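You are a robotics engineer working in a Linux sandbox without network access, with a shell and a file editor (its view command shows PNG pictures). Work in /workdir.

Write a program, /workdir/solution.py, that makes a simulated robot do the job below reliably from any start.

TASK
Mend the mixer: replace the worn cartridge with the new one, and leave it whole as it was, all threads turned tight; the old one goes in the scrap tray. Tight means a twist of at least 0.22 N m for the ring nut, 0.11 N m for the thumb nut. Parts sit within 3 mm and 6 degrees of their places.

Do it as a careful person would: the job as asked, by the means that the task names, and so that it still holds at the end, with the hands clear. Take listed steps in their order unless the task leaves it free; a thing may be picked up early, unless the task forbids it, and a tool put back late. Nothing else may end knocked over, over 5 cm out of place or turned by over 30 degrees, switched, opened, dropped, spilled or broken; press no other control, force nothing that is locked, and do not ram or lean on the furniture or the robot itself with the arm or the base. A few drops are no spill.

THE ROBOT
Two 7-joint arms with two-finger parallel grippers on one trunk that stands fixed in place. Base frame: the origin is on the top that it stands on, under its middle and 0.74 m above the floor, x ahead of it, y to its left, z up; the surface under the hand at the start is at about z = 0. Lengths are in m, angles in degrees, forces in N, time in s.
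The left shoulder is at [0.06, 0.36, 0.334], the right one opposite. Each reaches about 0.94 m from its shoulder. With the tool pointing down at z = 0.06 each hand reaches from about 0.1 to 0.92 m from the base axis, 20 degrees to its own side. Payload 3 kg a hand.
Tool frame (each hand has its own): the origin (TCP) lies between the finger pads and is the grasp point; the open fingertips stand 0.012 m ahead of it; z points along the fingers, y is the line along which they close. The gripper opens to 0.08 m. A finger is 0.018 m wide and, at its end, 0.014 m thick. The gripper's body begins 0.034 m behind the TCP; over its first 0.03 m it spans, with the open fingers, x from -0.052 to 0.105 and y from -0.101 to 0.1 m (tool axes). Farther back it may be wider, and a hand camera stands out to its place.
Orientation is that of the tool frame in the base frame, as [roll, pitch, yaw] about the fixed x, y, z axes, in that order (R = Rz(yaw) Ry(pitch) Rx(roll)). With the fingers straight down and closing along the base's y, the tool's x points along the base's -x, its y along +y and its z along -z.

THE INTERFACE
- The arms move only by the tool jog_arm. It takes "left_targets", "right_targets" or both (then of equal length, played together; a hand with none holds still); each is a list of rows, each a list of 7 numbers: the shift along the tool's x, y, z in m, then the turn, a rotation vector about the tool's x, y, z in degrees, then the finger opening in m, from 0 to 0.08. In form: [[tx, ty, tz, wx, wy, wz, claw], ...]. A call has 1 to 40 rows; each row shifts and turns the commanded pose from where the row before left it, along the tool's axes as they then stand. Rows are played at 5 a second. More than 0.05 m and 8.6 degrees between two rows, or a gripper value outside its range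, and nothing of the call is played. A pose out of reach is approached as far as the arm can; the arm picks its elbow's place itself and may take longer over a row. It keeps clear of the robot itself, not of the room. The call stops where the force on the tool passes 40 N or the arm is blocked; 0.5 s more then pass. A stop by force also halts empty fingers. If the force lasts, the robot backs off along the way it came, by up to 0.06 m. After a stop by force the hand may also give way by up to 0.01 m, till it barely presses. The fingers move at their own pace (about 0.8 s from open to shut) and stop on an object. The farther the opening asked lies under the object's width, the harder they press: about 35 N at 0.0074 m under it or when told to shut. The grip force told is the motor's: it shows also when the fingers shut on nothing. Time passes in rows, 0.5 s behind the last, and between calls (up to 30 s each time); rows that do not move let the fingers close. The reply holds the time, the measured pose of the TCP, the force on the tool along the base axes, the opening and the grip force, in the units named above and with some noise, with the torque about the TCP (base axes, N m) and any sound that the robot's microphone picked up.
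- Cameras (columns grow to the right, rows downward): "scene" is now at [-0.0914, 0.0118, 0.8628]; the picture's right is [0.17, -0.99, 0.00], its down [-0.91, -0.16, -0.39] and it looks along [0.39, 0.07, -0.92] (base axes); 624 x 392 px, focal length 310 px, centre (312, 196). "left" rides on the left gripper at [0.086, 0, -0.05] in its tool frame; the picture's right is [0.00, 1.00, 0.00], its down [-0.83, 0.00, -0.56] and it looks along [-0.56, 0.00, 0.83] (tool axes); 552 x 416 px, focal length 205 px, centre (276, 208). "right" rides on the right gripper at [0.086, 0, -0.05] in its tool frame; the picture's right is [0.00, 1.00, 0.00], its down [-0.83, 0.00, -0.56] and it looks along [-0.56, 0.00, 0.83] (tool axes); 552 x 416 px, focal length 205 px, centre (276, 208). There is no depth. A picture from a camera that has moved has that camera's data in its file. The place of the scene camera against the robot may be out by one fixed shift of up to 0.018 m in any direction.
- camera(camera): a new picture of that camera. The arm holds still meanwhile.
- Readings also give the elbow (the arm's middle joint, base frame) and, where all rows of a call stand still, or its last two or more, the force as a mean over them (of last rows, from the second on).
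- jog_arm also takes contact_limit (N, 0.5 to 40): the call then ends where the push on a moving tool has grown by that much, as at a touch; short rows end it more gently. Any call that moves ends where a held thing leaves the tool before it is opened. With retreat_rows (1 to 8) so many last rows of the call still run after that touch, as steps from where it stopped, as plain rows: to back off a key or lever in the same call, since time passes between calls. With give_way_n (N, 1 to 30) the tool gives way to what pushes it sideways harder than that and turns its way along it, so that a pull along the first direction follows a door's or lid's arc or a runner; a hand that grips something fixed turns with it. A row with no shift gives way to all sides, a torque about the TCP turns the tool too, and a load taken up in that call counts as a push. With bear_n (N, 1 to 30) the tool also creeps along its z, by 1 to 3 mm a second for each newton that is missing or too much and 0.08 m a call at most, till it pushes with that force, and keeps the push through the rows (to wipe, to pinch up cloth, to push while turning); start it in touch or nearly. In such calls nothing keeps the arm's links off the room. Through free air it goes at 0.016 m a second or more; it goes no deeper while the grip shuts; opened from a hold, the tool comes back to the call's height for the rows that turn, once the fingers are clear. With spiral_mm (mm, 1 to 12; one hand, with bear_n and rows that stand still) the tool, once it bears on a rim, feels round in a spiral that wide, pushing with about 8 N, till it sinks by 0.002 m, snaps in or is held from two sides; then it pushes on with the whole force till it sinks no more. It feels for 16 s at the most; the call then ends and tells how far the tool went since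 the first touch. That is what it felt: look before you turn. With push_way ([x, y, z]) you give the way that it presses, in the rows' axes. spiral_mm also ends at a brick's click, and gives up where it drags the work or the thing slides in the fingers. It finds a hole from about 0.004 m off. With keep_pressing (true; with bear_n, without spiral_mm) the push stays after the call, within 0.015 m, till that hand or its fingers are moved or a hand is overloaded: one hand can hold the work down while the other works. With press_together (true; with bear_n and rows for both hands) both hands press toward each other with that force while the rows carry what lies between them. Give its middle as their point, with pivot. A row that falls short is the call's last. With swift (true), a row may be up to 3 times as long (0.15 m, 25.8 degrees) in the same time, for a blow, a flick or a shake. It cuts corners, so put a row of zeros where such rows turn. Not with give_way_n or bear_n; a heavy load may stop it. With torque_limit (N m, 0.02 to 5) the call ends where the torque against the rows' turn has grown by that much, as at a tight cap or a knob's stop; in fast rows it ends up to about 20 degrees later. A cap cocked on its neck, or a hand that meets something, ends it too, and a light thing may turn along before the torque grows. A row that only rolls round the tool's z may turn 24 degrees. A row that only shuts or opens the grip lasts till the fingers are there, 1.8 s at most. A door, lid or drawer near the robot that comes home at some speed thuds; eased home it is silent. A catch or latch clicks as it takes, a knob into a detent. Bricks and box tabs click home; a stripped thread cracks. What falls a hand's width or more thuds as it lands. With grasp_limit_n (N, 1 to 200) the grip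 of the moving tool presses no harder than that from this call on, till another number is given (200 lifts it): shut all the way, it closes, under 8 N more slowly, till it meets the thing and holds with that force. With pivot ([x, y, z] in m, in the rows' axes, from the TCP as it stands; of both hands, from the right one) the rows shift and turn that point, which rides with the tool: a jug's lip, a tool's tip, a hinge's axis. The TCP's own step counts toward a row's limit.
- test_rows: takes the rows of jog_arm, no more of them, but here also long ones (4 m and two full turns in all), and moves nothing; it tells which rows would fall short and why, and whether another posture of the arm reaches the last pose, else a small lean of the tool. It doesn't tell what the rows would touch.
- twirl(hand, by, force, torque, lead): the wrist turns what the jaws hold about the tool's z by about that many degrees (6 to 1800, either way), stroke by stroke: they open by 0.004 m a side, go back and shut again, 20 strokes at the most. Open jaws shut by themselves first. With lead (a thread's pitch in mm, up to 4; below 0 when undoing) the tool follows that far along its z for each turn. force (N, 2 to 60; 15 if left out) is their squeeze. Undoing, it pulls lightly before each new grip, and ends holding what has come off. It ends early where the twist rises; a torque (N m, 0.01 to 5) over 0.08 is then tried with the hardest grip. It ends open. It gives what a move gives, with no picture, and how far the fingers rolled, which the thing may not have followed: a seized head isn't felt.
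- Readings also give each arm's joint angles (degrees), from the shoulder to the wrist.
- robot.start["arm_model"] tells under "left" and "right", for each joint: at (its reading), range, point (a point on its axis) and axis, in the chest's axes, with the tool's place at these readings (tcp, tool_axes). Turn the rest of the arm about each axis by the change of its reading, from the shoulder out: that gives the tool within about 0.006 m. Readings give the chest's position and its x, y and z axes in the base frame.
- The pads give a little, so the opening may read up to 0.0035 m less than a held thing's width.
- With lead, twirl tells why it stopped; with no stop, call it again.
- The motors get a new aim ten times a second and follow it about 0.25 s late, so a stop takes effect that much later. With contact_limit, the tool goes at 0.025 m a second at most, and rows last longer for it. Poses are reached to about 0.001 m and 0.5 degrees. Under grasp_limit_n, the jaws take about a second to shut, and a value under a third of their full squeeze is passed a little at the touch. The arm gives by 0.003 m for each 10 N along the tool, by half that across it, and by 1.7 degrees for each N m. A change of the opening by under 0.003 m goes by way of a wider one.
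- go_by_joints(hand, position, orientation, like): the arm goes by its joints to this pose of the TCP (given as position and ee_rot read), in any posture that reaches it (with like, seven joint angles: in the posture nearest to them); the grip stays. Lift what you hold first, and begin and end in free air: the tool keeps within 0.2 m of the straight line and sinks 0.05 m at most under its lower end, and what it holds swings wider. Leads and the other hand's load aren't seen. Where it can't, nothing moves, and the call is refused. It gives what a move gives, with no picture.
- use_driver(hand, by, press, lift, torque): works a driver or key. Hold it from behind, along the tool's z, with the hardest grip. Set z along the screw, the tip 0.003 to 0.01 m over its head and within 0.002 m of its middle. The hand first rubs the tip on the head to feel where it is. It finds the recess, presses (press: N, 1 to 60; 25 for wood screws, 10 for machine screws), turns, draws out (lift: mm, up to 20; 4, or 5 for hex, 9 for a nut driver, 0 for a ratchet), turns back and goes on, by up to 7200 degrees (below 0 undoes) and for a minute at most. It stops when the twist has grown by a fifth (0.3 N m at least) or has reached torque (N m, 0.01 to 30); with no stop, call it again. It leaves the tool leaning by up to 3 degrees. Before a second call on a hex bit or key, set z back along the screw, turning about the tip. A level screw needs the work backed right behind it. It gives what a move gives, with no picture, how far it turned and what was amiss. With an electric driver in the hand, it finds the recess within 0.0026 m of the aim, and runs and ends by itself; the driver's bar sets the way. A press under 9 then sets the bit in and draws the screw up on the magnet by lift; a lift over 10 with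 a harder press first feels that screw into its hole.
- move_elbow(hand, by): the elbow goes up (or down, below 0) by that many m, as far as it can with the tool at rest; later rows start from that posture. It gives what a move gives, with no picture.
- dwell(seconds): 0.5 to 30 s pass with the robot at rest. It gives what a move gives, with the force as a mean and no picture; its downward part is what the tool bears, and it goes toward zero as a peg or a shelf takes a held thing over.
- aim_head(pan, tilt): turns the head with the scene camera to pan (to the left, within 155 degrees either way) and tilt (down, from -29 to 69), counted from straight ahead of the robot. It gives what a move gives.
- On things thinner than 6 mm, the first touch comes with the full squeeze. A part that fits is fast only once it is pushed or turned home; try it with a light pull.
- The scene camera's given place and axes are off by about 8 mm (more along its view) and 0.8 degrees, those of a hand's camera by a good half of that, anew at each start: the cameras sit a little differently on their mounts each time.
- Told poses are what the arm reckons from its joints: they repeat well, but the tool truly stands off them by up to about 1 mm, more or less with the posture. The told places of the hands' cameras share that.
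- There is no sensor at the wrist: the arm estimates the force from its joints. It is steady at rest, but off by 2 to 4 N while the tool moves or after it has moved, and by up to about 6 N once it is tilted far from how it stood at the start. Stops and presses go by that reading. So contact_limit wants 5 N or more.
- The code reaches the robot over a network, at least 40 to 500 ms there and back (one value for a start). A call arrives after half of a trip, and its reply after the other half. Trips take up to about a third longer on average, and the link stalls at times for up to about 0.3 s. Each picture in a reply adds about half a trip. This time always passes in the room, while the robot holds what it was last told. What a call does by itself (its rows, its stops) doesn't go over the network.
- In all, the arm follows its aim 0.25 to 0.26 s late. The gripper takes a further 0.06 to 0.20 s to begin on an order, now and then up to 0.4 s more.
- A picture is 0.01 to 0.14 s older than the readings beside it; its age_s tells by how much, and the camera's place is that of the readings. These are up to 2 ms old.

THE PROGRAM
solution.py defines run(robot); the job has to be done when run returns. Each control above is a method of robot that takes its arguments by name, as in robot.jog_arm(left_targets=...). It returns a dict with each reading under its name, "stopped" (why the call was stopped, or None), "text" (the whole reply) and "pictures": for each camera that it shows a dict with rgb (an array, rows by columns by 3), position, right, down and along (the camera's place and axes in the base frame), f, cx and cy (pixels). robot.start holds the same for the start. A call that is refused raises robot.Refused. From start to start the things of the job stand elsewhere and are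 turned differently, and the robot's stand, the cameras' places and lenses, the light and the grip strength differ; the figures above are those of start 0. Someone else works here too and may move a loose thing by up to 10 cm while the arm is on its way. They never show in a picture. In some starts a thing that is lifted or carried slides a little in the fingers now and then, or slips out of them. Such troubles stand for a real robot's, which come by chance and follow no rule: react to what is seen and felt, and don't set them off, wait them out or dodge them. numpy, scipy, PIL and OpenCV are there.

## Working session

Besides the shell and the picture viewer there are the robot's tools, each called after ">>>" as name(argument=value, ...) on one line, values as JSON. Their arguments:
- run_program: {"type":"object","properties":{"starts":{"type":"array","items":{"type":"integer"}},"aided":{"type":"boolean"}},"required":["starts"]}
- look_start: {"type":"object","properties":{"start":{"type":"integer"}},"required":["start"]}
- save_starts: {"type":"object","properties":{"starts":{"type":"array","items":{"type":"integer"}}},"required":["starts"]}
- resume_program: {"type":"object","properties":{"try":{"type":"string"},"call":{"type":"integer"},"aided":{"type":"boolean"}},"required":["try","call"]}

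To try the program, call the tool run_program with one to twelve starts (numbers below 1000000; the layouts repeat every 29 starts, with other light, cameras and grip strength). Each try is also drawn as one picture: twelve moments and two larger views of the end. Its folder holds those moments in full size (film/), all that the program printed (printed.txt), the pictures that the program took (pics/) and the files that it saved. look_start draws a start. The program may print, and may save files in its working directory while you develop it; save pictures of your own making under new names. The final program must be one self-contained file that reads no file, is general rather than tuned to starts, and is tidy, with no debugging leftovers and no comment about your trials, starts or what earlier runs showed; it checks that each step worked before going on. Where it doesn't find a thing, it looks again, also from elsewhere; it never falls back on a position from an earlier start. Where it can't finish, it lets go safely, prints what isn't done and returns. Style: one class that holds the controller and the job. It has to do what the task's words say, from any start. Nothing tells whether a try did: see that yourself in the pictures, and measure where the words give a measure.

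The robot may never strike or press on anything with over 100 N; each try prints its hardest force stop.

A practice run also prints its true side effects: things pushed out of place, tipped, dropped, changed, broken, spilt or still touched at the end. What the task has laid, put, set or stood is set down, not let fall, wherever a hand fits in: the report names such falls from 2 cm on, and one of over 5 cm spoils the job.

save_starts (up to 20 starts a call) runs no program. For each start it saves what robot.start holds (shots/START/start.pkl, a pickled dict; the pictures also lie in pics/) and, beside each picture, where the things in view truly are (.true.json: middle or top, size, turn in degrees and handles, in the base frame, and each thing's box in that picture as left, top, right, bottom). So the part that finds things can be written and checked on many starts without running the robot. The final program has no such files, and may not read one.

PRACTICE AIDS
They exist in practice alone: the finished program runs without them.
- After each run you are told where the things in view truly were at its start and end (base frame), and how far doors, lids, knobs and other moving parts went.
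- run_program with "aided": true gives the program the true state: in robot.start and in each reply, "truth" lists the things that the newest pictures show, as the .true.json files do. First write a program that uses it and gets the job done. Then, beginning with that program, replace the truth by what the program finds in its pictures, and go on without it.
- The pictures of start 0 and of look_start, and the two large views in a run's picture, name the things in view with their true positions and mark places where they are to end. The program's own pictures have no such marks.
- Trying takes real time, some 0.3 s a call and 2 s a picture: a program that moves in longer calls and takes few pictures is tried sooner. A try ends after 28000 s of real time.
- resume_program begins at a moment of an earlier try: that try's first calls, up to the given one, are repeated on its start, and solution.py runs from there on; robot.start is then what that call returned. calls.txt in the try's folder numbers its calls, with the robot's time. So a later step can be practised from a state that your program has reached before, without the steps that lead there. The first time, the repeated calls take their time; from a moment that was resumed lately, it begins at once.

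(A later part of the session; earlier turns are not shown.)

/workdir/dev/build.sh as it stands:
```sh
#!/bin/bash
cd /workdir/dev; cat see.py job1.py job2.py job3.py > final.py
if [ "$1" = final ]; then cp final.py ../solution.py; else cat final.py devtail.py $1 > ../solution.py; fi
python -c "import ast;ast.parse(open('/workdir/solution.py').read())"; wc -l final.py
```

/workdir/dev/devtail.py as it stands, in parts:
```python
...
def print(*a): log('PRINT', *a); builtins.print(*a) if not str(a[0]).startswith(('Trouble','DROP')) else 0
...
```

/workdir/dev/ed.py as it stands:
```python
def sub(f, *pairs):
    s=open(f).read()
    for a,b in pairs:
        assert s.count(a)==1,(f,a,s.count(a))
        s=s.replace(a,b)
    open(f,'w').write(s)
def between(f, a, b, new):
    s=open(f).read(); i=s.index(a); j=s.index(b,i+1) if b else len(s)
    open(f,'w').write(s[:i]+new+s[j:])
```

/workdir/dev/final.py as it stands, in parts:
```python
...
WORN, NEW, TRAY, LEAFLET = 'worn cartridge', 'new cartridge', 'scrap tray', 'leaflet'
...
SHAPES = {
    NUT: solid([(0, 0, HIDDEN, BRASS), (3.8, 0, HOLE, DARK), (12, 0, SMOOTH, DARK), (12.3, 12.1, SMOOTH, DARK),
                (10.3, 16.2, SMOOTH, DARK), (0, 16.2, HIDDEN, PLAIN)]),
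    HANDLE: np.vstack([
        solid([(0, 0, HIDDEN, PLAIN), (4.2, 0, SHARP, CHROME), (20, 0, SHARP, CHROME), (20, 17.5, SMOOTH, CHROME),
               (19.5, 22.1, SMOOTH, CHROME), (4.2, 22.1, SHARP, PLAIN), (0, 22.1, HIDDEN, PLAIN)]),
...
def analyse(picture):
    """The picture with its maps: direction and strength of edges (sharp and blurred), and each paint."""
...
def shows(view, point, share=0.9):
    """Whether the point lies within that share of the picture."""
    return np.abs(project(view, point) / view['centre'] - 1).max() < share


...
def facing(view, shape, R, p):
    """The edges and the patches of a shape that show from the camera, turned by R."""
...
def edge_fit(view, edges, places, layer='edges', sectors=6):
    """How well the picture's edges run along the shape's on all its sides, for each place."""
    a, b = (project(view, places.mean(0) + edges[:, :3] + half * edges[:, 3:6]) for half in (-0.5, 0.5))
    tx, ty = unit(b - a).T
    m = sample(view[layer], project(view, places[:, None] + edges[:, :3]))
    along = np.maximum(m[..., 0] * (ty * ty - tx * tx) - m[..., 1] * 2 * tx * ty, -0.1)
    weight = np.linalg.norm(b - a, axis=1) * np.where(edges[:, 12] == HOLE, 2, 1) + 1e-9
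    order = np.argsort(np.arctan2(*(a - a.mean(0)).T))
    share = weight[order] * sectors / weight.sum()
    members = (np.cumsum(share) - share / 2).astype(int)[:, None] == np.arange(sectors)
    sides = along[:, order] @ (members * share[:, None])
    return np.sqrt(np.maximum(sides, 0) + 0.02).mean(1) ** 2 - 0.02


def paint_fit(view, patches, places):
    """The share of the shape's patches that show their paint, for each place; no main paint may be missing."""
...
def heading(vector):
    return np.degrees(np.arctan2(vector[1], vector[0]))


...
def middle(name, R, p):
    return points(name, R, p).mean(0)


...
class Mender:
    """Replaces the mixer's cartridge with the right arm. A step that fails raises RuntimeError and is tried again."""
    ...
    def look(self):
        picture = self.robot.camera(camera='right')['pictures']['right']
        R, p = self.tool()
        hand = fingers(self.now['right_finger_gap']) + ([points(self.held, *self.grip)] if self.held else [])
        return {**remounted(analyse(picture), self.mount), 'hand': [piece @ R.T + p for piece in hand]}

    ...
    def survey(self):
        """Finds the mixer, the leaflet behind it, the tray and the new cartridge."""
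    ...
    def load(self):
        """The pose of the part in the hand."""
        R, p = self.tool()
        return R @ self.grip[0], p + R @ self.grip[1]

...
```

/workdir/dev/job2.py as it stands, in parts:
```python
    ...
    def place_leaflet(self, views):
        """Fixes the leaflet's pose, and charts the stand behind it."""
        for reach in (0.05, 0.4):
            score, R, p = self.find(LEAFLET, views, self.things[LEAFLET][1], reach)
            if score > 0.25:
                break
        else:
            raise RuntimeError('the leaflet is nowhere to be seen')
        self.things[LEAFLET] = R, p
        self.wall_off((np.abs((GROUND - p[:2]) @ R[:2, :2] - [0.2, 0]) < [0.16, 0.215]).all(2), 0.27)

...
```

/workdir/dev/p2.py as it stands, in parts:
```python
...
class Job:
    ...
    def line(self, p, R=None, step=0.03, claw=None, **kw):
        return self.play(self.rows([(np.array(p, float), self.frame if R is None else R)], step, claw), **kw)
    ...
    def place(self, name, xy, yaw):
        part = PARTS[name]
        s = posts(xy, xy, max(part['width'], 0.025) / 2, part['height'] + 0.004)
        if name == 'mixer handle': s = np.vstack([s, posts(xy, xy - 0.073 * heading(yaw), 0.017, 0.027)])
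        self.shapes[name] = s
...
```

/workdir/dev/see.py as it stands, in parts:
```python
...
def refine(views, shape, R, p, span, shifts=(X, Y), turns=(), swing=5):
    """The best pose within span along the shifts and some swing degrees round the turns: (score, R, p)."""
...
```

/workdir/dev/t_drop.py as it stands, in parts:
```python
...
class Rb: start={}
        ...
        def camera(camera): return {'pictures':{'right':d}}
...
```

>>> run_program(starts=[112,113,114,115,116,117,118,119,120,121,122,123])

```text
start 112: the program ran to its end; ended at 1097 s after 458 calls; force stops 0; side effects: none; picture: runs/058_start112/film.png
truly, at the start (base frame, m): new cartridge middle [0.355, 0.268, 0.04], turned -151.0 degrees; dome cover middle [0.272, 0.23, 0.123], turned -90.0 degrees; mixer handle middle [0.239, 0.23, 0.156], turned -90.0 degrees; thumb nut middle [0.272, 0.23, 0.174], turned -90.0 degrees; scrap top [0.242, 0.018, 0.004], turned -119.0 degrees; leaflet middle [0.529, 0.222, 0.133], turned -98.0 degrees
truly, at the end (base frame, m): new cartridge middle [0.272, 0.23, 0.133], turned 14.0 degrees; dome cover middle [0.272, 0.23, 0.123], turned -85.0 degrees; mixer handle middle [0.239, 0.23, 0.156], turned -91.0 degrees; thumb nut middle [0.272, 0.23, 0.174], turned -76.0 degrees; worn cartridge middle [0.237, 0.007, 0.044], turned -89.0 degrees; scrap top [0.228, -0.009, 0.004], turned -120.0 degrees; leaflet middle [0.529, 0.222, 0.133], turned -98.0 degrees; scrap tray middle [0.228, -0.009, 0.014], turned -120.0 degrees
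Trouble: the handle slipped out of the fingers.
Trouble: the new cartridge slipped out of the fingers.
The mixer is mended.

start 113: the program ran to its end; ended at 962 s after 408 calls; force stops 0; side effects: none; picture: runs/058_start113/film.png
truly, at the start (base frame, m): new cartridge middle [0.421, -0.126, 0.04], turned 168.0 degrees; dome cover middle [0.372, 0.08, 0.123], turned -90.0 degrees; mixer handle middle [0.339, 0.08, 0.156], turned -90.0 degrees; thumb nut middle [0.372, 0.08, 0.174], turned -90.0 degrees; scrap top [0.406, -0.296, 0.004], turned -67.0 degrees; leaflet middle [0.63, -0.003, 0.133], turned -94.0 degrees; scrap tray middle [0.406, -0.296, 0.014], turned -67.0 degrees
truly, at the end (base frame, m): new cartridge middle [0.372, 0.08, 0.133], turned 167.0 degrees; dome cover middle [0.372, 0.08, 0.123], turned -90.0 degrees; mixer handle middle [0.339, 0.08, 0.156], turned -89.0 degrees; thumb nut middle [0.372, 0.08, 0.174], turned -84.0 degrees; worn cartridge middle [0.408, -0.297, 0.044], turned -89.0 degrees; scrap top [0.406, -0.296, 0.004], turned -67.0 degrees; leaflet middle [0.63, -0.003, 0.133], turned -94.0 degrees
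The mixer is mended.

start 114: the program ran to its end; ended at 1097 s after 417 calls; force stops 0; side effects: none; picture: runs/058_start114/film.png
truly, at the start (base frame, m): new cartridge middle [0.335, 0.052, 0.04], turned 101.0 degrees; dome cover middle [0.372, 0.18, 0.123], turned -90.0 degrees; mixer handle middle [0.339, 0.18, 0.156], turned -90.0 degrees; thumb nut middle [0.372, 0.18, 0.174], turned -90.0 degrees; scrap top [0.382, -0.144, 0.004], turned -109.0 degrees; leaflet middle [0.657, 0.291, 0.133], turned -86.0 degrees; scrap tray middle [0.382, -0.144, 0.014], turned -109.0 degrees
truly, at the end (base frame, m): new cartridge middle [0.372, 0.18, 0.133], turned 41.0 degrees; dome cover middle [0.372, 0.18, 0.123], turned -90.0 degrees; mixer handle middle [0.339, 0.18, 0.156], turned -91.0 degrees; thumb nut middle [0.372, 0.18, 0.174], turned -91.0 degrees; worn cartridge middle [0.383, -0.143, 0.044], turned -90.0 degrees; scrap top [0.382, -0.144, 0.004], turned -109.0 degrees; leaflet middle [0.657, 0.291, 0.133], turned -86.0 degrees
The mixer is mended.

start 115: the program ran to its end; ended at 942 s after 383 calls; force stops 0; side effects: none; picture: runs/058_start115/film.png
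truly, at the start (base frame, m): new cartridge middle [0.423, 0.073, 0.04], turned -20.0 degrees; dome cover middle [0.372, 0.18, 0.123], turned -90.0 degrees; mixer handle middle [0.339, 0.18, 0.156], turned -90.0 degrees; thumb nut middle [0.372, 0.18, 0.174], turned -90.0 degrees; scrap top [0.274, -0.047, 0.004], turned -152.0 degrees; leaflet middle [0.561, 0.175, 0.133], turned -92.0 degrees; scrap tray middle [0.274, -0.047, 0.014], turned -152.0 degrees
truly, at the end (base frame, m): new cartridge middle [0.372, 0.18, 0.133], turned -11.0 degrees; dome cover middle [0.372, 0.18, 0.123], turned -90.0 degrees; mixer handle middle [0.339, 0.18, 0.156], turned -90.0 degrees; thumb nut middle [0.372, 0.18, 0.174], turned -78.0 degrees; worn cartridge middle [0.278, -0.047, 0.044], turned -90.0 degrees; scrap top [0.274, -0.047, 0.004], turned -152.0 degrees; leaflet middle [0.561, 0.175, 0.133], turned -92.0 degrees; scrap tray middle [0.274, -0.047, 0.014], turned -152.0 degrees
The mixer is mended.

start 116: the program ran to its end; ended at 979 s after 387 calls; force stops 0; side effects: none; picture: runs/058_start116/film.png
truly, at the start (base frame, m): new cartridge middle [0.257, 0.005, 0.04], turned 62.0 degrees; dome cover middle [0.322, 0.13, 0.123], turned -90.0 degrees; mixer handle middle [0.289, 0.13, 0.156], turned -90.0 degrees; thumb nut middle [0.322, 0.13, 0.174], turned -90.0 degrees; scrap top [0.264, -0.135, 0.004], turned -78.0 degrees; leaflet middle [0.569, 0.02, 0.133], turned -82.0 degrees
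truly, at the end (base frame, m): dome cover middle [0.322, 0.13, 0.123], turned -90.0 degrees; mixer handle middle [0.289, 0.13, 0.156], turned -89.0 degrees; thumb nut middle [0.322, 0.13, 0.174], turned -92.0 degrees; worn cartridge middle [0.278, -0.118, 0.044], turned -90.0 degrees; scrap top [0.264, -0.135, 0.004], turned -78.0 degrees; leaflet middle [0.569, 0.02, 0.133], turned -82.0 degrees; scrap tray middle [0.264, -0.135, 0.014], turned -78.0 degrees
The mixer is mended.

start 117: the program ran to its end; ended at 982 s after 407 calls; force stops 0; side effects: none; picture: runs/058_start117/film.png
truly, at the start (base frame, m): new cartridge middle [0.315, 0.185, 0.04], turned 5.0 degrees; dome cover middle [0.372, 0.08, 0.123], turned -90.0 degrees; mixer handle middle [0.339, 0.08, 0.156], turned -90.0 degrees; thumb nut middle [0.372, 0.08, 0.174], turned -90.0 degrees; scrap top [0.407, -0.203, 0.004], turned 179.0 degrees; leaflet middle [0.538, 0.189, 0.133], turned -83.0 degrees; scrap tray middle [0.407, -0.203, 0.014], turned 179.0 degrees
truly, at the end (base frame, m): dome cover middle [0.372, 0.08, 0.123], turned -90.0 degrees; mixer handle middle [0.339, 0.08, 0.156], turned -90.0 degrees; thumb nut middle [0.372, 0.08, 0.174], turned -84.0 degrees; worn cartridge middle [0.407, -0.205, 0.044], turned -90.0 degrees; scrap top [0.407, -0.203, 0.004], turned 179.0 degrees; leaflet middle [0.538, 0.189, 0.133], turned -83.0 degrees; scrap tray middle [0.407, -0.203, 0.014], turned 179.0 degrees
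Trouble: the ring nut is no longer where it was.
The mixer is mended.

start 118: the program ran to its end; ended at 999 s after 421 calls; force stops 0; side effects: none; picture: runs/058_start118/film.png
truly, at the start (base frame, m): new cartridge middle [0.283, 0.123, 0.04], turned 86.0 degrees; dome cover middle [0.322, 0.23, 0.123], turned -90.0 degrees; mixer handle middle [0.289, 0.23, 0.156], turned -90.0 degrees; thumb nut middle [0.322, 0.23, 0.174], turned -90.0 degrees; scrap top [0.182, -0.03, 0.004], turned -47.0 degrees; leaflet middle [0.541, 0.289, 0.133], turned -84.0 degrees
truly, at the end (base frame, m): dome cover middle [0.322, 0.23, 0.123], turned -90.0 degrees; mixer handle middle [0.289, 0.229, 0.156], turned -89.0 degrees; thumb nut middle [0.322, 0.23, 0.174], turned -75.0 degrees; worn cartridge middle [0.185, -0.029, 0.044], turned -60.0 degrees; scrap top [0.182, -0.03, 0.004], turned -47.0 degrees; leaflet middle [0.541, 0.289, 0.133], turned -84.0 degrees; scrap tray middle [0.182, -0.03, 0.014], turned -47.0 degrees
The mixer is mended.

start 119: the program crashed; ended at 45 s after 28 calls; force stops 0; side effects: none; picture: runs/058_start119/film.png
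truly, at the start (base frame, m): new cartridge middle [0.423, 0.04, 0.04], turned -84.0 degrees; dome cover middle [0.322, 0.18, 0.123], turned -90.0 degrees; mixer handle middle [0.289, 0.18, 0.156], turned -90.0 degrees; thumb nut middle [0.322, 0.18, 0.174], turned -90.0 degrees; scrap top [0.345, -0.16, 0.004], turned -65.0 degrees; leaflet middle [0.553, 0.307, 0.133], turned -102.0 degrees
truly, at the end (base frame, m): new cartridge middle [0.423, 0.04, 0.04], turned -84.0 degrees; dome cover middle [0.322, 0.18, 0.123], turned -90.0 degrees; mixer handle middle [0.289, 0.18, 0.156], turned -90.0 degrees; thumb nut middle [0.322, 0.18, 0.174], turned -90.0 degrees; scrap top [0.345, -0.16, 0.004], turned -65.0 degrees; leaflet middle [0.553, 0.307, 0.133], turned -102.0 degrees; scrap tray middle [0.345, -0.16, 0.014], turned -65.0 degrees
Traceback (most recent call last):
  File "solution.py", line 1303, in run
    Mender(robot).run()
    ~~~~~~~~~~~~~~~~~^^
  File "solution.py", line 1295, in run
    steps[:1] = self.insist(*steps[0][1:]) or []
                ~~~~~~~~~~~^^^^^^^^^^^^^^^
  File "solution.py", line 1263, in insist
    return step(*arguments)
  File "solution.py", line 804, in survey
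    self.place_leaflet(views)
    ~~~~~~~~~~~~~~~~~~^^^^^^^
  File "solution.py", line 754, in place_leaflet
    score, R, p = self.find(LEAFLET, views, self.things[LEAFLET][1], reach)
                  ~~~~~~~~~^^^^^^^^^^^^^^^^^^^^^^^^^^^^^^^^^^^^^^^^^^^^^^^^
  File "solution.py", line 736, in find
    hits = [hit for view in views for hit in search(view, shape, rests(name), centre, reach, self.floor, 5)[:2]]
                                             ~~~~~~^^^^^^^^^^^^^^^^^^^^^^^^^^^^^^^^^^^^^^^^^^^^^^^^^^^^^^^^
  File "solution.py", line 254, in search
    found.append((*sweep(view, shape, R, places), step))
                   ~~~~~^^^^^^^^^^^^^^^^^^^^^^^^
  File "solution.py", line 229, in sweep
    fit = edge_fit(view, edges[::len(edges) // 100 + 1], places[likely], 'blurred') * paint[likely]
          ~~~~~~~~^^^^^^^^^^^^^^^^^^^^^^^^^^^^^^^^^^^^^^^^^^^^^^^^^^^^^^^^^^^^^^^^^
  File "solution.py", line 170, in edge_fit
    m = sample(view[layer], project(view, places[:, None] + edges[:, :3]))
  File "solution.py", line 154, in sample
    return cv2.remap(image, pixels.astype(np.float32), None, cv2.INTER_LINEAR)
           ~~~~~~~~~^^^^^^^^^^^^^^^^^^^^^^^^^^^^^^^^^^^^^^^^^^^^^^^^^^^^^^^^^^
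cv2.error: OpenCV(4.12.0) /io/opencv/modules/imgproc/src/imgwarp.cpp:1703: error: (-215:Assertion failed) !_map1.empty() in function 'remap'

start 120: the program ran to its end; ended at 1030 s after 398 calls; force stops 0; side effects: none; picture: runs/058_start120/film.png
truly, at the start (base frame, m): new cartridge middle [0.219, 0.066, 0.04], turned 121.0 degrees; dome cover middle [0.322, 0.18, 0.123], turned -90.0 degrees; mixer handle middle [0.289, 0.18, 0.156], turned -90.0 degrees; thumb nut middle [0.322, 0.18, 0.174], turned -90.0 degrees; scrap top [0.334, -0.072, 0.004], turned -86.0 degrees; leaflet middle [0.569, 0.089, 0.133], turned -80.0 degrees
truly, at the end (base frame, m): dome cover middle [0.322, 0.18, 0.123], turned -102.0 degrees; mixer handle middle [0.289, 0.18, 0.156], turned -89.0 degrees; thumb nut middle [0.322, 0.18, 0.174], turned -89.0 degrees; worn cartridge middle [0.334, -0.071, 0.044], turned -89.0 degrees; scrap top [0.334, -0.072, 0.004], turned -86.0 degrees; leaflet middle [0.569, 0.089, 0.133], turned -80.0 degrees; scrap tray middle [0.334, -0.072, 0.014], turned -86.0 degrees
The mixer is mended.

start 121: the program ran to its end; ended at 1009 s after 418 calls; force stops 1, the hardest at 40 N; side effects: none; picture: runs/058_start121/film.png
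truly, at the start (base frame, m): new cartridge middle [0.337, 0.074, 0.04], turned 30.0 degrees; dome cover middle [0.372, 0.18, 0.123], turned -90.0 degrees; mixer handle middle [0.339, 0.18, 0.156], turned -90.0 degrees; thumb nut middle [0.372, 0.18, 0.174], turned -90.0 degrees; scrap top [0.247, -0.104, 0.004], turned -67.0 degrees; leaflet middle [0.6, 0.193, 0.133], turned -92.0 degrees
truly, at the end (base frame, m): dome cover middle [0.372, 0.18, 0.123], turned -79.0 degrees; mixer handle middle [0.339, 0.18, 0.156], turned -90.0 degrees; thumb nut middle [0.372, 0.18, 0.174], turned -70.0 degrees; worn cartridge middle [0.265, -0.097, 0.044], turned -90.0 degrees; scrap top [0.247, -0.104, 0.004], turned -67.0 degrees; leaflet middle [0.6, 0.193, 0.133], turned -92.0 degrees
Trouble: the dome cover slipped out of the fingers.
The mixer is mended.

start 122: the program ran to its end; ended at 1741 s after 602 calls; force stops 1, the hardest at 44 N; side effects: none; picture: runs/058_start122/film.png
truly, at the start (base frame, m): new cartridge middle [0.285, 0.158, 0.04], turned -177.0 degrees; dome cover middle [0.372, 0.08, 0.123], turned -90.0 degrees; mixer handle middle [0.339, 0.08, 0.156], turned -90.0 degrees; thumb nut middle [0.372, 0.08, 0.174], turned -90.0 degrees; scrap top [0.251, -0.168, 0.004], turned -99.0 degrees; leaflet middle [0.645, 0.169, 0.133], turned -93.0 degrees
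truly, at the end (base frame, m): dome cover middle [0.372, 0.08, 0.123], turned -84.0 degrees; mixer handle middle [0.339, 0.08, 0.156], turned -90.0 degrees; thumb nut middle [0.372, 0.08, 0.174], turned -59.0 degrees; worn cartridge middle [0.271, -0.154, 0.044], turned -89.0 degrees; scrap top [0.251, -0.168, 0.004], turned -99.0 degrees; leaflet middle [0.645, 0.169, 0.133], turned -93.0 degrees; scrap tray middle [0.251, -0.168, 0.014], turned -99.0 degrees
Trouble: the ring nut does not run home and get tight.
Trouble: the hand did not arrive: stopped in row 7 (right hand): the force on the tool passed its limit at 44 N (the readings are from after the stop); the commanded pose is now the measured one.
The mixer is mended.

start 123: the program ran to its end; ended at 1039 s after 399 calls; force stops 0; side effects: none; picture: runs/058_start123/film.png
truly, at the start (base frame, m): new cartridge middle [0.439, -0.051, 0.04], turned 99.0 degrees; dome cover middle [0.372, 0.08, 0.123], turned -90.0 degrees; mixer handle middle [0.339, 0.08, 0.156], turned -90.0 degrees; thumb nut middle [0.372, 0.08, 0.174], turned -90.0 degrees; scrap top [0.267, -0.088, 0.004], turned -123.0 degrees; leaflet middle [0.634, -0.009, 0.133], turned -82.0 degrees
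truly, at the end (base frame, m): new cartridge middle [0.372, 0.08, 0.133], turned 108.0 degrees; dome cover middle [0.372, 0.08, 0.123], turned -90.0 degrees; mixer handle middle [0.339, 0.08, 0.156], turned -89.0 degrees; thumb nut middle [0.372, 0.08, 0.174], turned -90.0 degrees; worn cartridge middle [0.266, -0.089, 0.044], turned -89.0 degrees; scrap top [0.267, -0.088, 0.004], turned -123.0 degrees; leaflet middle [0.634, -0.009, 0.133], turned -82.0 degrees; scrap tray middle [0.267, -0.088, 0.014], turned -123.0 degrees
Trouble: the ring nut is no longer where it was.
The mixer is mended.
```

```bash
cd /workdir/dev; cp final.py bak/final_058.py; cat > t_sur.py <<'E'
import glob,json,sys,cv2,numpy as np,traceback
import final
from final import *
np.set_printoptions(precision=3,suppress=True)
def pic(f):
    d=json.load(open(f[:-3]+'json')); d['rgb']=cv2.imread(f)[:,:,::-1]; return d
for r in sys.argv[1:]:
    fs=sorted(glob.glob(f'../runs/{r}/pics/*_right.png'))[1:]
    class R: start={}
    j=Mender(R); it=iter(fs)
    j.rise=lambda *a,**k:None; j.follow=lambda *a:None; j.pose=lambda:np.zeros(5)
    j.look=lambda:{**analyse(pic(next(it))),'hand':[]}; j.look_at=lambda *a:j.look(); j.locate=lambda n:None
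    f=j.find
    def find(name,views,centre,reach):
        out=f(name,views,centre,reach); print(r,name,len(views),'reach',reach,'score %.2f'%out[0],'yaw %.0f'%heading(out[1][:,0]),out[2]); return out
    j.find=find
    try: j.survey()
    except Exception: print(traceback.format_exc()[-200:])
E
python t_sur.py 058_start119; python - <<'E'
import cv2,numpy as np,glob
fs=sorted(glob.glob('/workdir/runs/058_start119/pics/*_right.png'))[1:9]
ims=[]
for f in fs:
    im=cv2.imread(f); cv2.putText(im,f.split('/')[-1],(5,20),0,0.7,(0,255,255),2); ims.append(cv2.resize(im,None,fx=0.7,fy=0.7,interpolation=cv2.INTER_AREA))
cv2.imwrite('/workdir/pics/m1.png',np.vstack([np.hstack(ims[i:i+4]) for i in range(0,8,4)]))
E
grep -n twirl ../runs/058_start122/calls.txt; ls ../runs/058_start122/pics/*right.png | xargs -n1 basename | cut -c1-3 | tr '\n' ' '
```

```text
058_start119 leaflet 3 reach 0.28 score 0.28 yaw -13 [ 0.585  0.318 -0.001]
058_start119 leaflet 8 reach 0.05 score 0.25 yaw -12 [ 0.576  0.304 -0.001]
^^^^^^^^^^^^^^^^^^^^^^^^^^^^^^^^^^^^^^^^^^^^^^^^^^^^^^^^^
cv2.error: OpenCV(4.12.0) /io/opencv/modules/imgproc/src/imgwarp.cpp:1703: error: (-215:Assertion failed) !_map1.empty() in function 'remap'


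45:45 169.2 s twirl
48:48 194.8 s twirl
123:123 407.0 s twirl
126:126 443.4 s twirl
229:229 702.1 s twirl
410:410 1206.7 s twirl
415:415 1221.5 s twirl
426:426 1318.4 s twirl
559:559 1643.8 s twirl
000 005 009 012 019 022 026 031 036 043 048 072 080 098 106 127 137 160 168 173 190 199 204 211 223 234 238 244 258 433 437 440 465 500 505 511 524 540 545 550 564 584 588 593 604 637 640 645 648 
```

View /workdir/pics/m1.png

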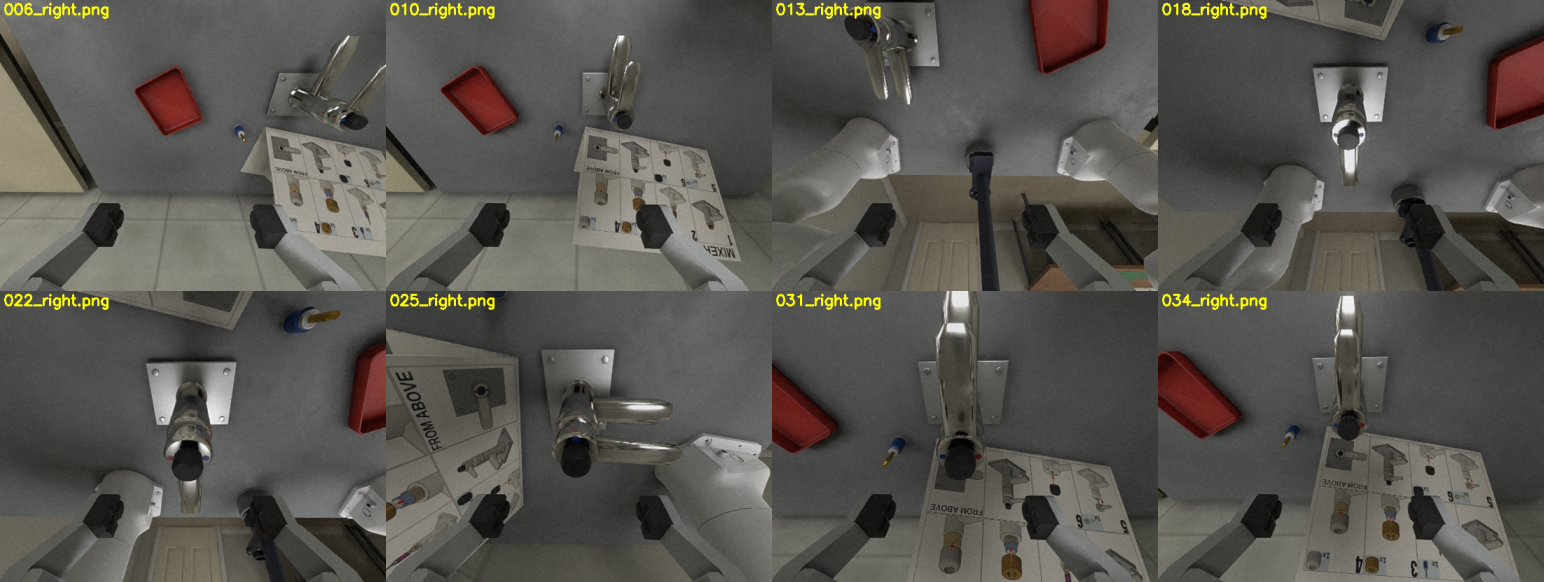

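```bash
cd /workdir/dev; python - <<'E'
from ed import sub
sub('see.py',("""    \"\"\"How well the picture's edges run along the shape's on all its sides, for each place.\"\"\"
""","""    \"\"\"How well the picture's edges run along the shape's on all its sides, for each place.\"\"\"
    if not len(edges):
        return np.zeros(len(places))
"""))
E
./build.sh final; cat > t_sur.py <<'E'
import glob,json,sys,cv2,numpy as np,traceback
import final
from final import *
cv2.setNumThreads(1)
np.set_printoptions(precision=3,suppress=True)
def pic(f):
    d=json.load(open(f[:-3]+'json')); d['rgb']=cv2.imread(f)[:,:,::-1]; return d
for r in sys.argv[1:]:
    fs=sorted(glob.glob(f'{r}/pics/*_right.png'))[1:]
    class R: start={}
    j=Mender(R); it=iter(fs); line=[r[-12:]]
    j.rise=lambda *a,**k:None; j.follow=lambda *a:None; j.pose=lambda:np.zeros(5)
    j.look=lambda:{**analyse(pic(next(it))),'hand':[]}; j.look_at=lambda *a:j.look(); j.locate=lambda n:None
    f=j.find
    def find(name,views,centre,reach):
        out=f(name,views,centre,reach); s,R_,p=out
        if name==LEAFLET:
            line.append('L%.2f:%.2f y%.0f %s'%(reach,s,heading(R_[:,0]),p[:2]))
            if len(views)>6:
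                e=[]; 
                for v in views:
                    if shows(v,middle(name,R_,p)):
                        E,P=facing(v,SHAPES[name],R_,p); e.append('%.2f*%.2f'%(edge_fit(v,E,p[None])[0],paint_fit(v,P,p[None])[0]))
                line.append(' '.join(e))
        else: line.append('%s %.2f'%(name[:3],s))
        return out
    j.find=find
    fm=j.find_mixer
    def find_mixer(v):
        h=fm(v); line.append('m%.2f'%max([x[0] for x in h],default=0)); return h
    j.find_mixer=find_mixer
    try: j.survey()
    except Exception: line.append(traceback.format_exc()[-100:])
    print(' '.join(line),flush=True)
E
export OMP_NUM_THREADS=1; (python t_sur.py ../runs/058_* ../runs/057_* > /tmp/a.txt &  python t_sur.py ../runs/045_* ../runs/042_start4[1-6] > /tmp/b.txt; wait); cat /tmp/a.txt /tmp/b.txt | cut -c1-230
```

```text
1305 final.py
058_start112 m0.13 m0.42 m0.41 L0.28:0.53 y-7 [0.52  0.215] L0.05:0.52 y-8 [0.527 0.218] 0.52*0.95 0.41*0.91 0.08*0.85 0.17*0.88 scr 0.77 new 0.33
058_start113 m0.28 m0.30 m0.13 L0.28:0.68 y-5 [ 0.636 -0.005] L0.05:0.67 y-4 [ 0.627 -0.003] 0.69*0.95 0.67*0.89 0.14*0.79 0.23*0.82 scr 0.68 new 0.35
058_start114 m0.31 m0.34 m0.14 L0.28:0.38 y2 [0.635 0.279] L0.05:0.58 y4 [0.656 0.29 ] 0.45*0.91 0.62*0.85 0.21*0.84 0.29*0.92 scr 0.76 new 0.34
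058_start115 m0.32 m0.33 m0.13 L0.28:0.58 y-2 [0.56  0.172] L0.05:0.60 y-3 [0.559 0.175] 0.53*0.92 0.62*0.88 0.01*0.61 0.15*0.79 0.19*0.86 scr 0.74 new 0.31
058_start116 m0.31 m0.39 m0.43 L0.28:0.45 y6 [0.581 0.027] L0.05:0.64 y8 [0.569 0.019] 0.67*0.91 0.68*0.93 0.20*0.74 0.30*0.85 scr 0.80 new 0.28
058_start117 m0.27 m0.32 m0.11 L0.28:0.52 y7 [0.527 0.181] L0.05:0.52 y7 [0.535 0.187] 0.49*0.94 0.57*0.88 0.01*0.75 0.12*0.77 0.17*0.87 scr 0.81 new 0.26
058_start118 m0.28 m0.27 m0.33 L0.28:0.37 y6 [0.531 0.288] L0.05:0.57 y6 [0.539 0.287] 0.32*0.92 0.54*0.89 0.01*0.70 0.13*0.80 0.18*0.85 scr 0.72 new 0.35
058_start119 m0.20 m0.30 m0.24 L0.28:0.28 y-13 [0.585 0.318] L0.05:0.25 y-12 [0.576 0.304] 0.05*0.85 0.28*0.88 0.00*0.71 0.03*0.72 0.04*0.83 L0.40:0.51 y-12 [0.554 0.313] 0.23*0.86 0.41*0.90 0.01*0.69 0.18*0.72 0.19*0.74 scr 0.70 
058_start120 m0.29 m0.28 m0.34 L0.28:0.38 y10 [0.546 0.066] L0.05:0.53 y10 [0.566 0.088] 0.58*0.90 0.54*0.95 0.15*0.77 0.21*0.81 scr 0.78 new 0.32
058_start121 m0.26 m0.33 m0.12 L0.28:0.42 y-1 [0.619 0.182] L0.05:0.48 y-4 [0.603 0.19 ] 0.49*0.93 0.18*0.92 0.09*0.83 0.14*0.84 scr 0.77 new 0.34
058_start122 m0.28 m0.29 m0.13 L0.28:0.46 y-3 [0.625 0.169] L0.05:0.62 y-3 [0.644 0.167] 0.50*0.87 0.59*0.95 0.01*0.77 0.20*0.83 0.28*0.90 scr 0.75 new 0.27
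058_start123 m0.28 m0.26 m0.13 L0.28:0.43 y6 [ 0.621 -0.01 ] L0.05:0.58 y8 [ 0.63  -0.009] 0.62*0.94 0.61*0.87 0.16*0.76 0.22*0.85 scr 0.73 new 0.33
/057_start61 m0.24 m0.30 m0.31 L0.28:0.40 y-12 [0.549 0.302] L0.05:0.54 y-12 [0.552 0.306] 0.28*0.90 0.53*0.92 0.01*0.71 0.20*0.79 0.24*0.83 scr 0.73 new 0.40
/057_start62 m0.29 m0.33 m0.39 L0.28:0.43 y11 [0.581 0.088] L0.05:0.59 y10 [0.568 0.087] 0.62*0.95 0.54*0.92 0.19*0.79 0.24*0.88 scr 0.72 new 0.25
/057_start63 m0.28 m0.30 m0.14 L0.28:0.53 y0 [0.587 0.196] L0.05:0.64 y-2 [0.599 0.192] 0.65*0.89 0.58*0.93 0.10*0.80 0.17*0.88 scr 0.78 new 0.36
/057_start64 m0.25 m0.29 m0.12 L0.28:0.41 y-3 [0.627 0.16 ] L0.05:0.68 y-3 [0.645 0.168] 0.62*0.92 0.67*0.97 0.01*0.80 0.22*0.80 0.29*0.89 scr 0.74 new 0.28
045_start100 m0.23 m0.25 m0.31 L0.28:0.41 y-6 [0.554 0.346] L0.05:0.61 y-3 [0.562 0.347] 0.29*0.88 0.64*0.92 0.01*0.73 0.20*0.83 0.29*0.81 scr 0.81 new 0.40
045_start101 m0.35 m0.34 m0.38 L0.28:0.56 y-4 [0.555 0.237] L0.05:0.54 y-5 [0.565 0.238] 0.36*0.95 0.51*0.91 0.01*0.75 0.18*0.80 0.25*0.85 scr 0.76 new 0.38
045_start102 m0.30 m0.28 m0.14 L0.28:0.61 y4 [0.606 0.361] L0.05:0.59 y4 [0.602 0.357] 0.27*0.89 0.66*0.89 0.01*0.83 0.19*0.79 0.26*0.88 scr 0.80 new 0.23
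045_start103 m0.29 m0.34 m0.35 L0.28:0.46 y-5 [0.611 0.028] L0.05:0.57 y-6 [0.608 0.033] 0.21*0.87 0.11*0.88 0.08*0.69 0.10*0.84 scr 0.76 new 0.34
045_start104 m0.31 m0.28 m0.13 L0.28:0.55 y12 [0.633 0.311] L0.05:0.41 y13 [0.62  0.307] 0.33*0.91 0.42*0.85 0.02*0.77 0.11*0.81 0.17*0.85 scr 0.66 new 0.28
045_start105 m0.28 m0.27 m0.11 L0.28:0.32 y-1 [0.567 0.255] L0.05:0.57 y1 [0.581 0.265] 0.36*0.92 0.59*0.91 0.01*0.76 0.17*0.79 0.24*0.93 scr 0.75 new 0.30
045_start106 m0.37 m0.37 m0.35 L0.28:0.57 y-5 [0.468 0.289] L0.05:0.61 y-5 [0.471 0.297] 0.28*0.82 0.64*0.95 0.01*0.72 0.13*0.81 0.18*0.82 scr 0.70 new 0.37
045_start107 m0.36 m0.34 m0.35 L0.28:0.50 y-14 [0.549 0.172] L0.05:0.56 y-14 [0.549 0.169] 0.59*0.95 0.42*0.87 0.11*0.78 0.16*0.77 scr 0.72 new 0.32
045_start108 m0.25 m0.27 m0.11 L0.28:0.35 y4 [0.549 0.151] L0.05:0.57 y5 [0.569 0.165] 0.46*0.89 0.58*0.93 0.00*0.64 0.09*0.79 0.13*0.92 scr 0.77 new 0.33
045_start109 m0.29 m0.37 m0.13 L0.28:0.57 y6 [0.646 0.063] L0.05:0.65 y6 [0.647 0.063] 0.70*0.93 0.64*0.96 0.11*0.83 0.16*0.88 scr 0.77 new 0.36
045_start110 m0.29 m0.30 m0.09 L0.28:0.46 y8 [0.578 0.325] L0.05:0.57 y9 [0.587 0.333] 0.23*0.89 0.62*0.88 0.03*0.73 0.16*0.82 0.28*0.85 scr 0.76 new 0.25
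045_start111 m0.28 m0.29 m0.37 L0.28:0.39 y-3 [0.569 0.022] L0.05:0.43 y-2 [0.581 0.022] 0.35*0.91 0.26*0.93 0.11*0.82 0.14*0.87 scr 0.73 new 0.29
/042_start41 m0.31 m0.30 m0.14 L0.28:0.57 y-9 [0.614 0.091] L0.05:0.56 y-9 [0.613 0.087] 0.62*0.90 0.46*0.90 0.15*0.79 0.21*0.85 scr 0.75 new 0.39
/042_start42 m0.32 m0.32 m0.42 L0.28:0.38 y-2 [0.546 0.332] L0.05:0.62 y-3 [0.56  0.347] 0.34*0.87 0.67*0.92 0.01*0.76 0.18*0.82 0.23*0.90 scr 0.80 new 0.39
/042_start43 m0.34 m0.33 m0.36 L0.28:0.51 y-6 [0.566 0.233] L0.05:0.61 y-4 [0.565 0.237] 0.40*0.97 0.62*0.92 0.01*0.76 0.21*0.80 0.29*0.84 scr 0.71 new 0.33
/042_start44 m0.26 m0.28 m0.16 L0.28:0.66 y3 [0.608 0.358] L0.05:0.63 y4 [0.605 0.357] 0.25*0.87 0.69*0.92 0.01*0.81 0.17*0.80 0.25*0.86 scr 0.83 new 0.22
/042_start45 m0.29 m0.35 m0.40 L0.28:0.54 y-4 [0.599 0.027] L0.05:0.59 y-6 [0.6   0.027] 0.44*0.92 0.40*0.92 0.21*0.77 0.23*0.86 scr 0.79 new 0.37
/042_start46 m0.28 m0.30 m0.11 L0.28:0.44 y12 [0.616 0.301] L0.05:0.55 y13 [0.619 0.31 ] 0.30*0.96 0.61*0.87 0.02*0.73 0.19*0.79 0.26*0.83 scr 0.70 new 0.24
```

```bash
cd /workdir/dev; python - <<'E'
from ed import sub
def where(a):
    fs=[f for f in ('see.py','job1.py','job2.py','job3.py') if a in open(f).read()]; assert len(fs)==1,(a,fs); return fs[0]
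def s(a,b): sub(where(a),(a,b))
s("""            if score > 0.25:
                break
        else:
            raise RuntimeError('the leaflet is nowhere to be seen')
""","""            if score > 0.38:
                break
        if score < 0.22:
            raise RuntimeError('the leaflet is nowhere to be seen')
        views = [view for view in views if shows(view, middle(LEAFLET, R, p))]
        _, R, p = refine(views, SHAPES[LEAFLET], R, p, 0.025, turns=[Z], swing=2)
""")
E
./build.sh final; python - <<'E'
s=open('t_sur.py').read()
s=s.replace("    print(' '.join(line),flush=True)","""    k=int(r.split('start')[1])%29; R_,p=j.things[LEAFLET]
    print(r[-12:],[x[:10] for x in line if x.startswith('L')],'ERR',np.round((p[:2]-T[k][:2])*1000),'%.1f'%(heading(R_[:,0])-90-T[k][2]),line[-1][-60:],flush=True)""")
s=s.replace("for r in sys.argv[1:]:","""T={n%29:np.array(v) for n,v in {100:(.562,.349,-93),101:(.565,.237,-94),102:(.603,.359,-86),103:(.599,.026,-96),104:(.621,.31,-77),105:(.581,.267,-89),106:(.472,.297,-95),107:(.551,.172,-104),108:(.572,.165,-85),109:(.647,.063,-84),110:(.589,.333,-81),111:(.584,.023,-92),112:(.529,.222,-98),113:(.63,-.003,-94),114:(.657,.291,-86),115:(.561,.175,-92),116:(.569,.02,-82),117:(.538,.189,-83),118:(.541,.289,-84),119:(.553,.307,-102),120:(.569,.089,-80),121:(.6,.193,-92),122:(.645,.169,-93),123:(.634,-.009,-82)}.items()}
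for r in sys.argv[1:]:""")
open('t_sur2.py','w').write(s)
E
export OMP_NUM_THREADS=1; (python t_sur2.py ../runs/058_* ../runs/057_start6[12] > /tmp/a.txt &  python t_sur2.py ../runs/045_* ../runs/057_start6[34] > /tmp/b.txt; wait); cat /tmp/a.txt /tmp/b.txt | cut -c1-160; sed -n 212,240p ../runs/058_start122/calls.txt | tr '\n' '|';  sed -n 395,440p ../runs/058_start122/calls.txt | tr '\n' '|'; cat > ../solution.py <<'E'
def run(robot):
    s = robot.start
    print('\n'.join(l for l in s['text'].split('\n') if not l.startswith(('left', 'chest', 'head'))))
    r = robot.camera(camera='right')
    for t in r.get('truth') or []: print('NOW', t['name'], t.get('centre'), t.get('tilt'), t.get('yaw'))
E
```

```text
1307 final.py
058_start112 ['L0.28:0.53', 'L0.05:0.52'] ERR [-2. -2.] 0.2 new 0.33
058_start113 ['L0.28:0.68', 'L0.05:0.67'] ERR [-2.  0.] -0.2 new 0.35
058_start114 ['L0.28:0.38', 'L0.05:0.58'] ERR [-1. -2.] 0.3 new 0.34
058_start115 ['L0.28:0.58', 'L0.05:0.60'] ERR [-1. -1.] -0.4 new 0.31
058_start116 ['L0.28:0.45', 'L0.05:0.64'] ERR [-0. -0.] -0.3 new 0.28
058_start117 ['L0.28:0.52', 'L0.05:0.52'] ERR [-3. -2.] 0.2 new 0.26
058_start118 ['L0.28:0.37', 'L0.05:0.57'] ERR [-2. -1.] 0.1 new 0.35
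058_start119 ['L0.28:0.28', 'L0.05:0.25', 'L0.40:0.51'] ERR [-0. -2.] 0.0 new 0.37
058_start120 ['L0.28:0.38', 'L0.05:0.53'] ERR [-3. -1.] -0.2 new 0.32
058_start121 ['L0.28:0.42', 'L0.05:0.48'] ERR [-1. -1.] 0.0 new 0.34
058_start122 ['L0.28:0.46', 'L0.05:0.62'] ERR [-2. -3.] -0.2 new 0.27
058_start123 ['L0.28:0.43', 'L0.05:0.58'] ERR [-4. -1.] -0.4 new 0.33
/057_start61 ['L0.28:0.40', 'L0.05:0.54'] ERR [-2. -1.] 0.0 new 0.40
/057_start62 ['L0.28:0.43', 'L0.05:0.59'] ERR [-1. -1.] -0.2 new 0.25
045_start100 ['L0.28:0.41', 'L0.05:0.61'] ERR [-0. -2.] 0.4 new 0.40
045_start101 ['L0.28:0.56', 'L0.05:0.54'] ERR [-0.  0.] -0.6 new 0.38
045_start102 ['L0.28:0.61', 'L0.05:0.59'] ERR [-1. -2.] -0.2 new 0.23
045_start103 ['L0.28:0.46', 'L0.05:0.57'] ERR [-2.  1.] 0.2 new 0.34
045_start104 ['L0.28:0.55', 'L0.05:0.41'] ERR [-0. -0.] -0.0 new 0.28
045_start105 ['L0.28:0.32', 'L0.05:0.57'] ERR [-0. -3.] -0.2 new 0.30
045_start106 ['L0.28:0.57', 'L0.05:0.61'] ERR [-1.  1.] 0.0 new 0.37
045_start107 ['L0.28:0.50', 'L0.05:0.56'] ERR [-1. -1.] -0.1 new 0.32
045_start108 ['L0.28:0.35', 'L0.05:0.57'] ERR [-2. -2.] -0.6 new 0.33
045_start109 ['L0.28:0.57', 'L0.05:0.65'] ERR [ 0. -0.] -0.4 new 0.36
045_start110 ['L0.28:0.46', 'L0.05:0.57'] ERR [-2. -1.] 0.0 new 0.25
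045_start111 ['L0.28:0.39', 'L0.05:0.43'] ERR [-8. -2.] -2.7 new 0.29
/057_start63 ['L0.28:0.53', 'L0.05:0.64'] ERR [-1. -1.] 0.3 new 0.36
/057_start64 ['L0.28:0.41', 'L0.05:0.68'] ERR [-0. -1.] 0.2 new 0.28
212 607.1 s camera|213 608.6 s jog_arm|214 610.2 s jog_arm|215 615.0 s jog_arm|216 616.5 s jog_arm|217 617.9 s jog_arm|218 619.3 s jog_arm|219 621.4 s jog_arm|220 622.8 s jog_arm|221 623.2 s test_rows|222 628.8 s jog_arm|223 630.2 s jog_arm|224 631.6 s jog_arm|225 632.1 s camera|226 638.6 s jog_arm|227 640.2 s jog_arm|228 641.4 s jog_arm|229 702.1 s twirl|230 703.8 s jog_arm|231 705.6 s jog_arm|232 706.8 s jog_arm|233 707.9 s jog_arm|234 710.0 s jog_arm|235 719.0 s jog_arm|236 720.7 s jog_arm|237 721.9 s jog_arm|238 723.1 s jog_arm|239 724.2 s jog_arm|240 725.8 s jog_arm|395 1112.1 s camera|396 1113.3 s test_rows|397 1118.3 s jog_arm|398 1118.7 s camera|399 1121.0 s jog_arm|400 1121.5 s test_rows|401 1125.5 s jog_arm|402 1126.8 s jog_arm|403 1128.8 s jog_arm|404 1130.2 s jog_arm|405 1131.6 s jog_arm|406 1133.3 s jog_arm|407 1134.9 s jog_arm|408 1136.3 s jog_arm|409 1137.7 s jog_arm|410 1206.7 s twirl|411 1208.3 s jog_arm|412 1209.9 s jog_arm|413 1211.3 s jog_arm|414 1212.7 s jog_arm|415 1221.5 s twirl|416 1222.6 s jog_arm|417 1224.6 s jog_arm|418 1227.0 s jog_arm|419 1227.5 s test_rows|420 1235.3 s jog_arm|421 1236.7 s jog_arm|422 1237.1 s camera|423 1243.9 s jog_arm|424 1245.3 s jog_arm|425 1246.5 s jog_arm|426 1318.4 s twirl|427 1320.1 s jog_arm|428 1324.1 s jog_arm|429 1325.5 s jog_arm|430 1326.8 s jog_arm|431 1328.9 s jog_arm|432 1337.9 s jog_arm|433 1339.3 s jog_arm|434 1342.7 s jog_arm|435 1344.0 s jog_arm|436 1346.1 s jog_arm|437 1355.1 s jog_arm|438 1356.6 s jog_arm|439 1360.2 s jog_arm|440 1362.1 s jog_arm|
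```

>>> resume_program(try="058_start122", call=226, aided=true)

```text
start 122: the program ran to its end; ended at 640 s after 1 calls; force stops 0; side effects: mx nut is still touched; picture: runs/059_start122/film.png
truly, at the start (base frame, m): new cartridge middle [0.285, 0.158, 0.04], turned -177.0 degrees; dome cover middle [0.372, 0.08, 0.123], turned -90.0 degrees; mixer handle middle [0.339, 0.08, 0.156], turned -90.0 degrees; thumb nut middle [0.372, 0.08, 0.174], turned -90.0 degrees; scrap top [0.251, -0.168, 0.004], turned -99.0 degrees; leaflet middle [0.645, 0.169, 0.133], turned -93.0 degrees
truly, at the end (base frame, m): new cartridge middle [0.372, 0.08, 0.134], turned 95.0 degrees; ring nut middle [0.372, 0.08, 0.124], turned -90.0 degrees; dome cover middle [0.419, -0.416, 0.018], turned -83.0 degrees; mixer handle middle [0.477, -0.3, 0.013], turned -89.0 degrees; thumb nut middle [0.479, -0.149, 0.009], turned -58.0 degrees; leaflet middle [0.645, 0.169, 0.133], turned -93.0 degrees; scrap tray middle [0.251, -0.168, 0.014], turned -99.0 degrees
time_s: 638.6
right_position: [0.3714, 0.0799, 0.1396]
right_ee_rot: [180.0, 0.4, 179.4]
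right_force: [-0.2, -0.1, 0.9]
right_ft_torque: [-0.01, 0.01, 0.03]
right_finger_gap: 0.0399
right_gripper_force: 38.8
right_joint angles: [-57.7, -41.2, 111.4, 126.0, 52.5, 50.1, 20.7]
right_elbow: [0.002, -0.124, 0.5522]
right joints allow a turn about the tool's z of: [90.0, -260.0]
stopped in row 26 (right hand): the force on the tool changed by as much as was asked; the commanded pose now lies on the row's line, as far along as the tool got
NOW new cartridge [0.372, 0.08, 0.134] 0 95.0
NOW ring nut [0.372, 0.08, 0.124] 0 -90.0
NOW dome cover [0.419, -0.416, 0.018] 0 -83.0
NOW mixer handle [0.477, -0.3, 0.013] 0 -89.0
NOW thumb nut [0.479, -0.149, 0.009] 0 -58.0
NOW scrap None None -99.0
NOW leaflet [0.645, 0.169, 0.133] 0 -93.0
NOW scrap tray [0.251, -0.168, 0.014] 0 -99.0
```

>>> resume_program(try="058_start122", call=229, aided=true)

```text
start 122: the program ran to its end; ended at 703 s after 1 calls; force stops 0; side effects: none; picture: runs/060_start122/film.png
truly, at the start (base frame, m): new cartridge middle [0.285, 0.158, 0.04], turned -177.0 degrees; dome cover middle [0.372, 0.08, 0.123], turned -90.0 degrees; mixer handle middle [0.339, 0.08, 0.156], turned -90.0 degrees; thumb nut middle [0.372, 0.08, 0.174], turned -90.0 degrees; scrap top [0.251, -0.168, 0.004], turned -99.0 degrees; leaflet middle [0.645, 0.169, 0.133], turned -93.0 degrees
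truly, at the end (base frame, m): new cartridge middle [0.372, 0.08, 0.134], turned 95.0 degrees; ring nut middle [0.372, 0.08, 0.121], turned -170.0 degrees; dome cover middle [0.419, -0.416, 0.018], turned -83.0 degrees; mixer handle middle [0.477, -0.3, 0.013], turned -89.0 degrees; thumb nut middle [0.479, -0.149, 0.009], turned -58.0 degrees; worn cartridge middle [0.271, -0.154, 0.044], turned -89.0 degrees; leaflet middle [0.645, 0.169, 0.133], turned -93.0 degrees; scrap tray middle [0.251, -0.168, 0.014], turned -99.0 degrees
time_s: 702.1
right_position: [0.3723, 0.0799, 0.1424]
right_ee_rot: [-179.4, -0.3, 98.9]
right_force: [0.3, -0.4, 0.2]
right_mean force: [-0.23, -0.21, 0.57]
right_ft_torque: [0.09, 0.05, -0.06]
right_finger_gap: 0.0606
right_gripper_force: 0.1
right_joint angles: [-55.2, -47.1, 107.0, 124.9, 58.6, 56.2, 97.6]
right_elbow: [-0.0171, -0.111, 0.531]
fingers rolled: 800.0
strokes: 5
NOW new cartridge [0.372, 0.08, 0.134] 0 95.0
NOW ring nut [0.372, 0.08, 0.121] 0 -170.0
NOW dome cover [0.419, -0.416, 0.018] 0 -83.0
NOW mixer handle [0.477, -0.3, 0.013] 0 -89.0
NOW thumb nut [0.479, -0.149, 0.009] 0 -58.0
NOW worn cartridge [0.271, -0.154, 0.044] 0 -89.0
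NOW leaflet [0.645, 0.169, 0.133] 0 -93.0
NOW scrap tray [0.251, -0.168, 0.014] 0 -99.0
```

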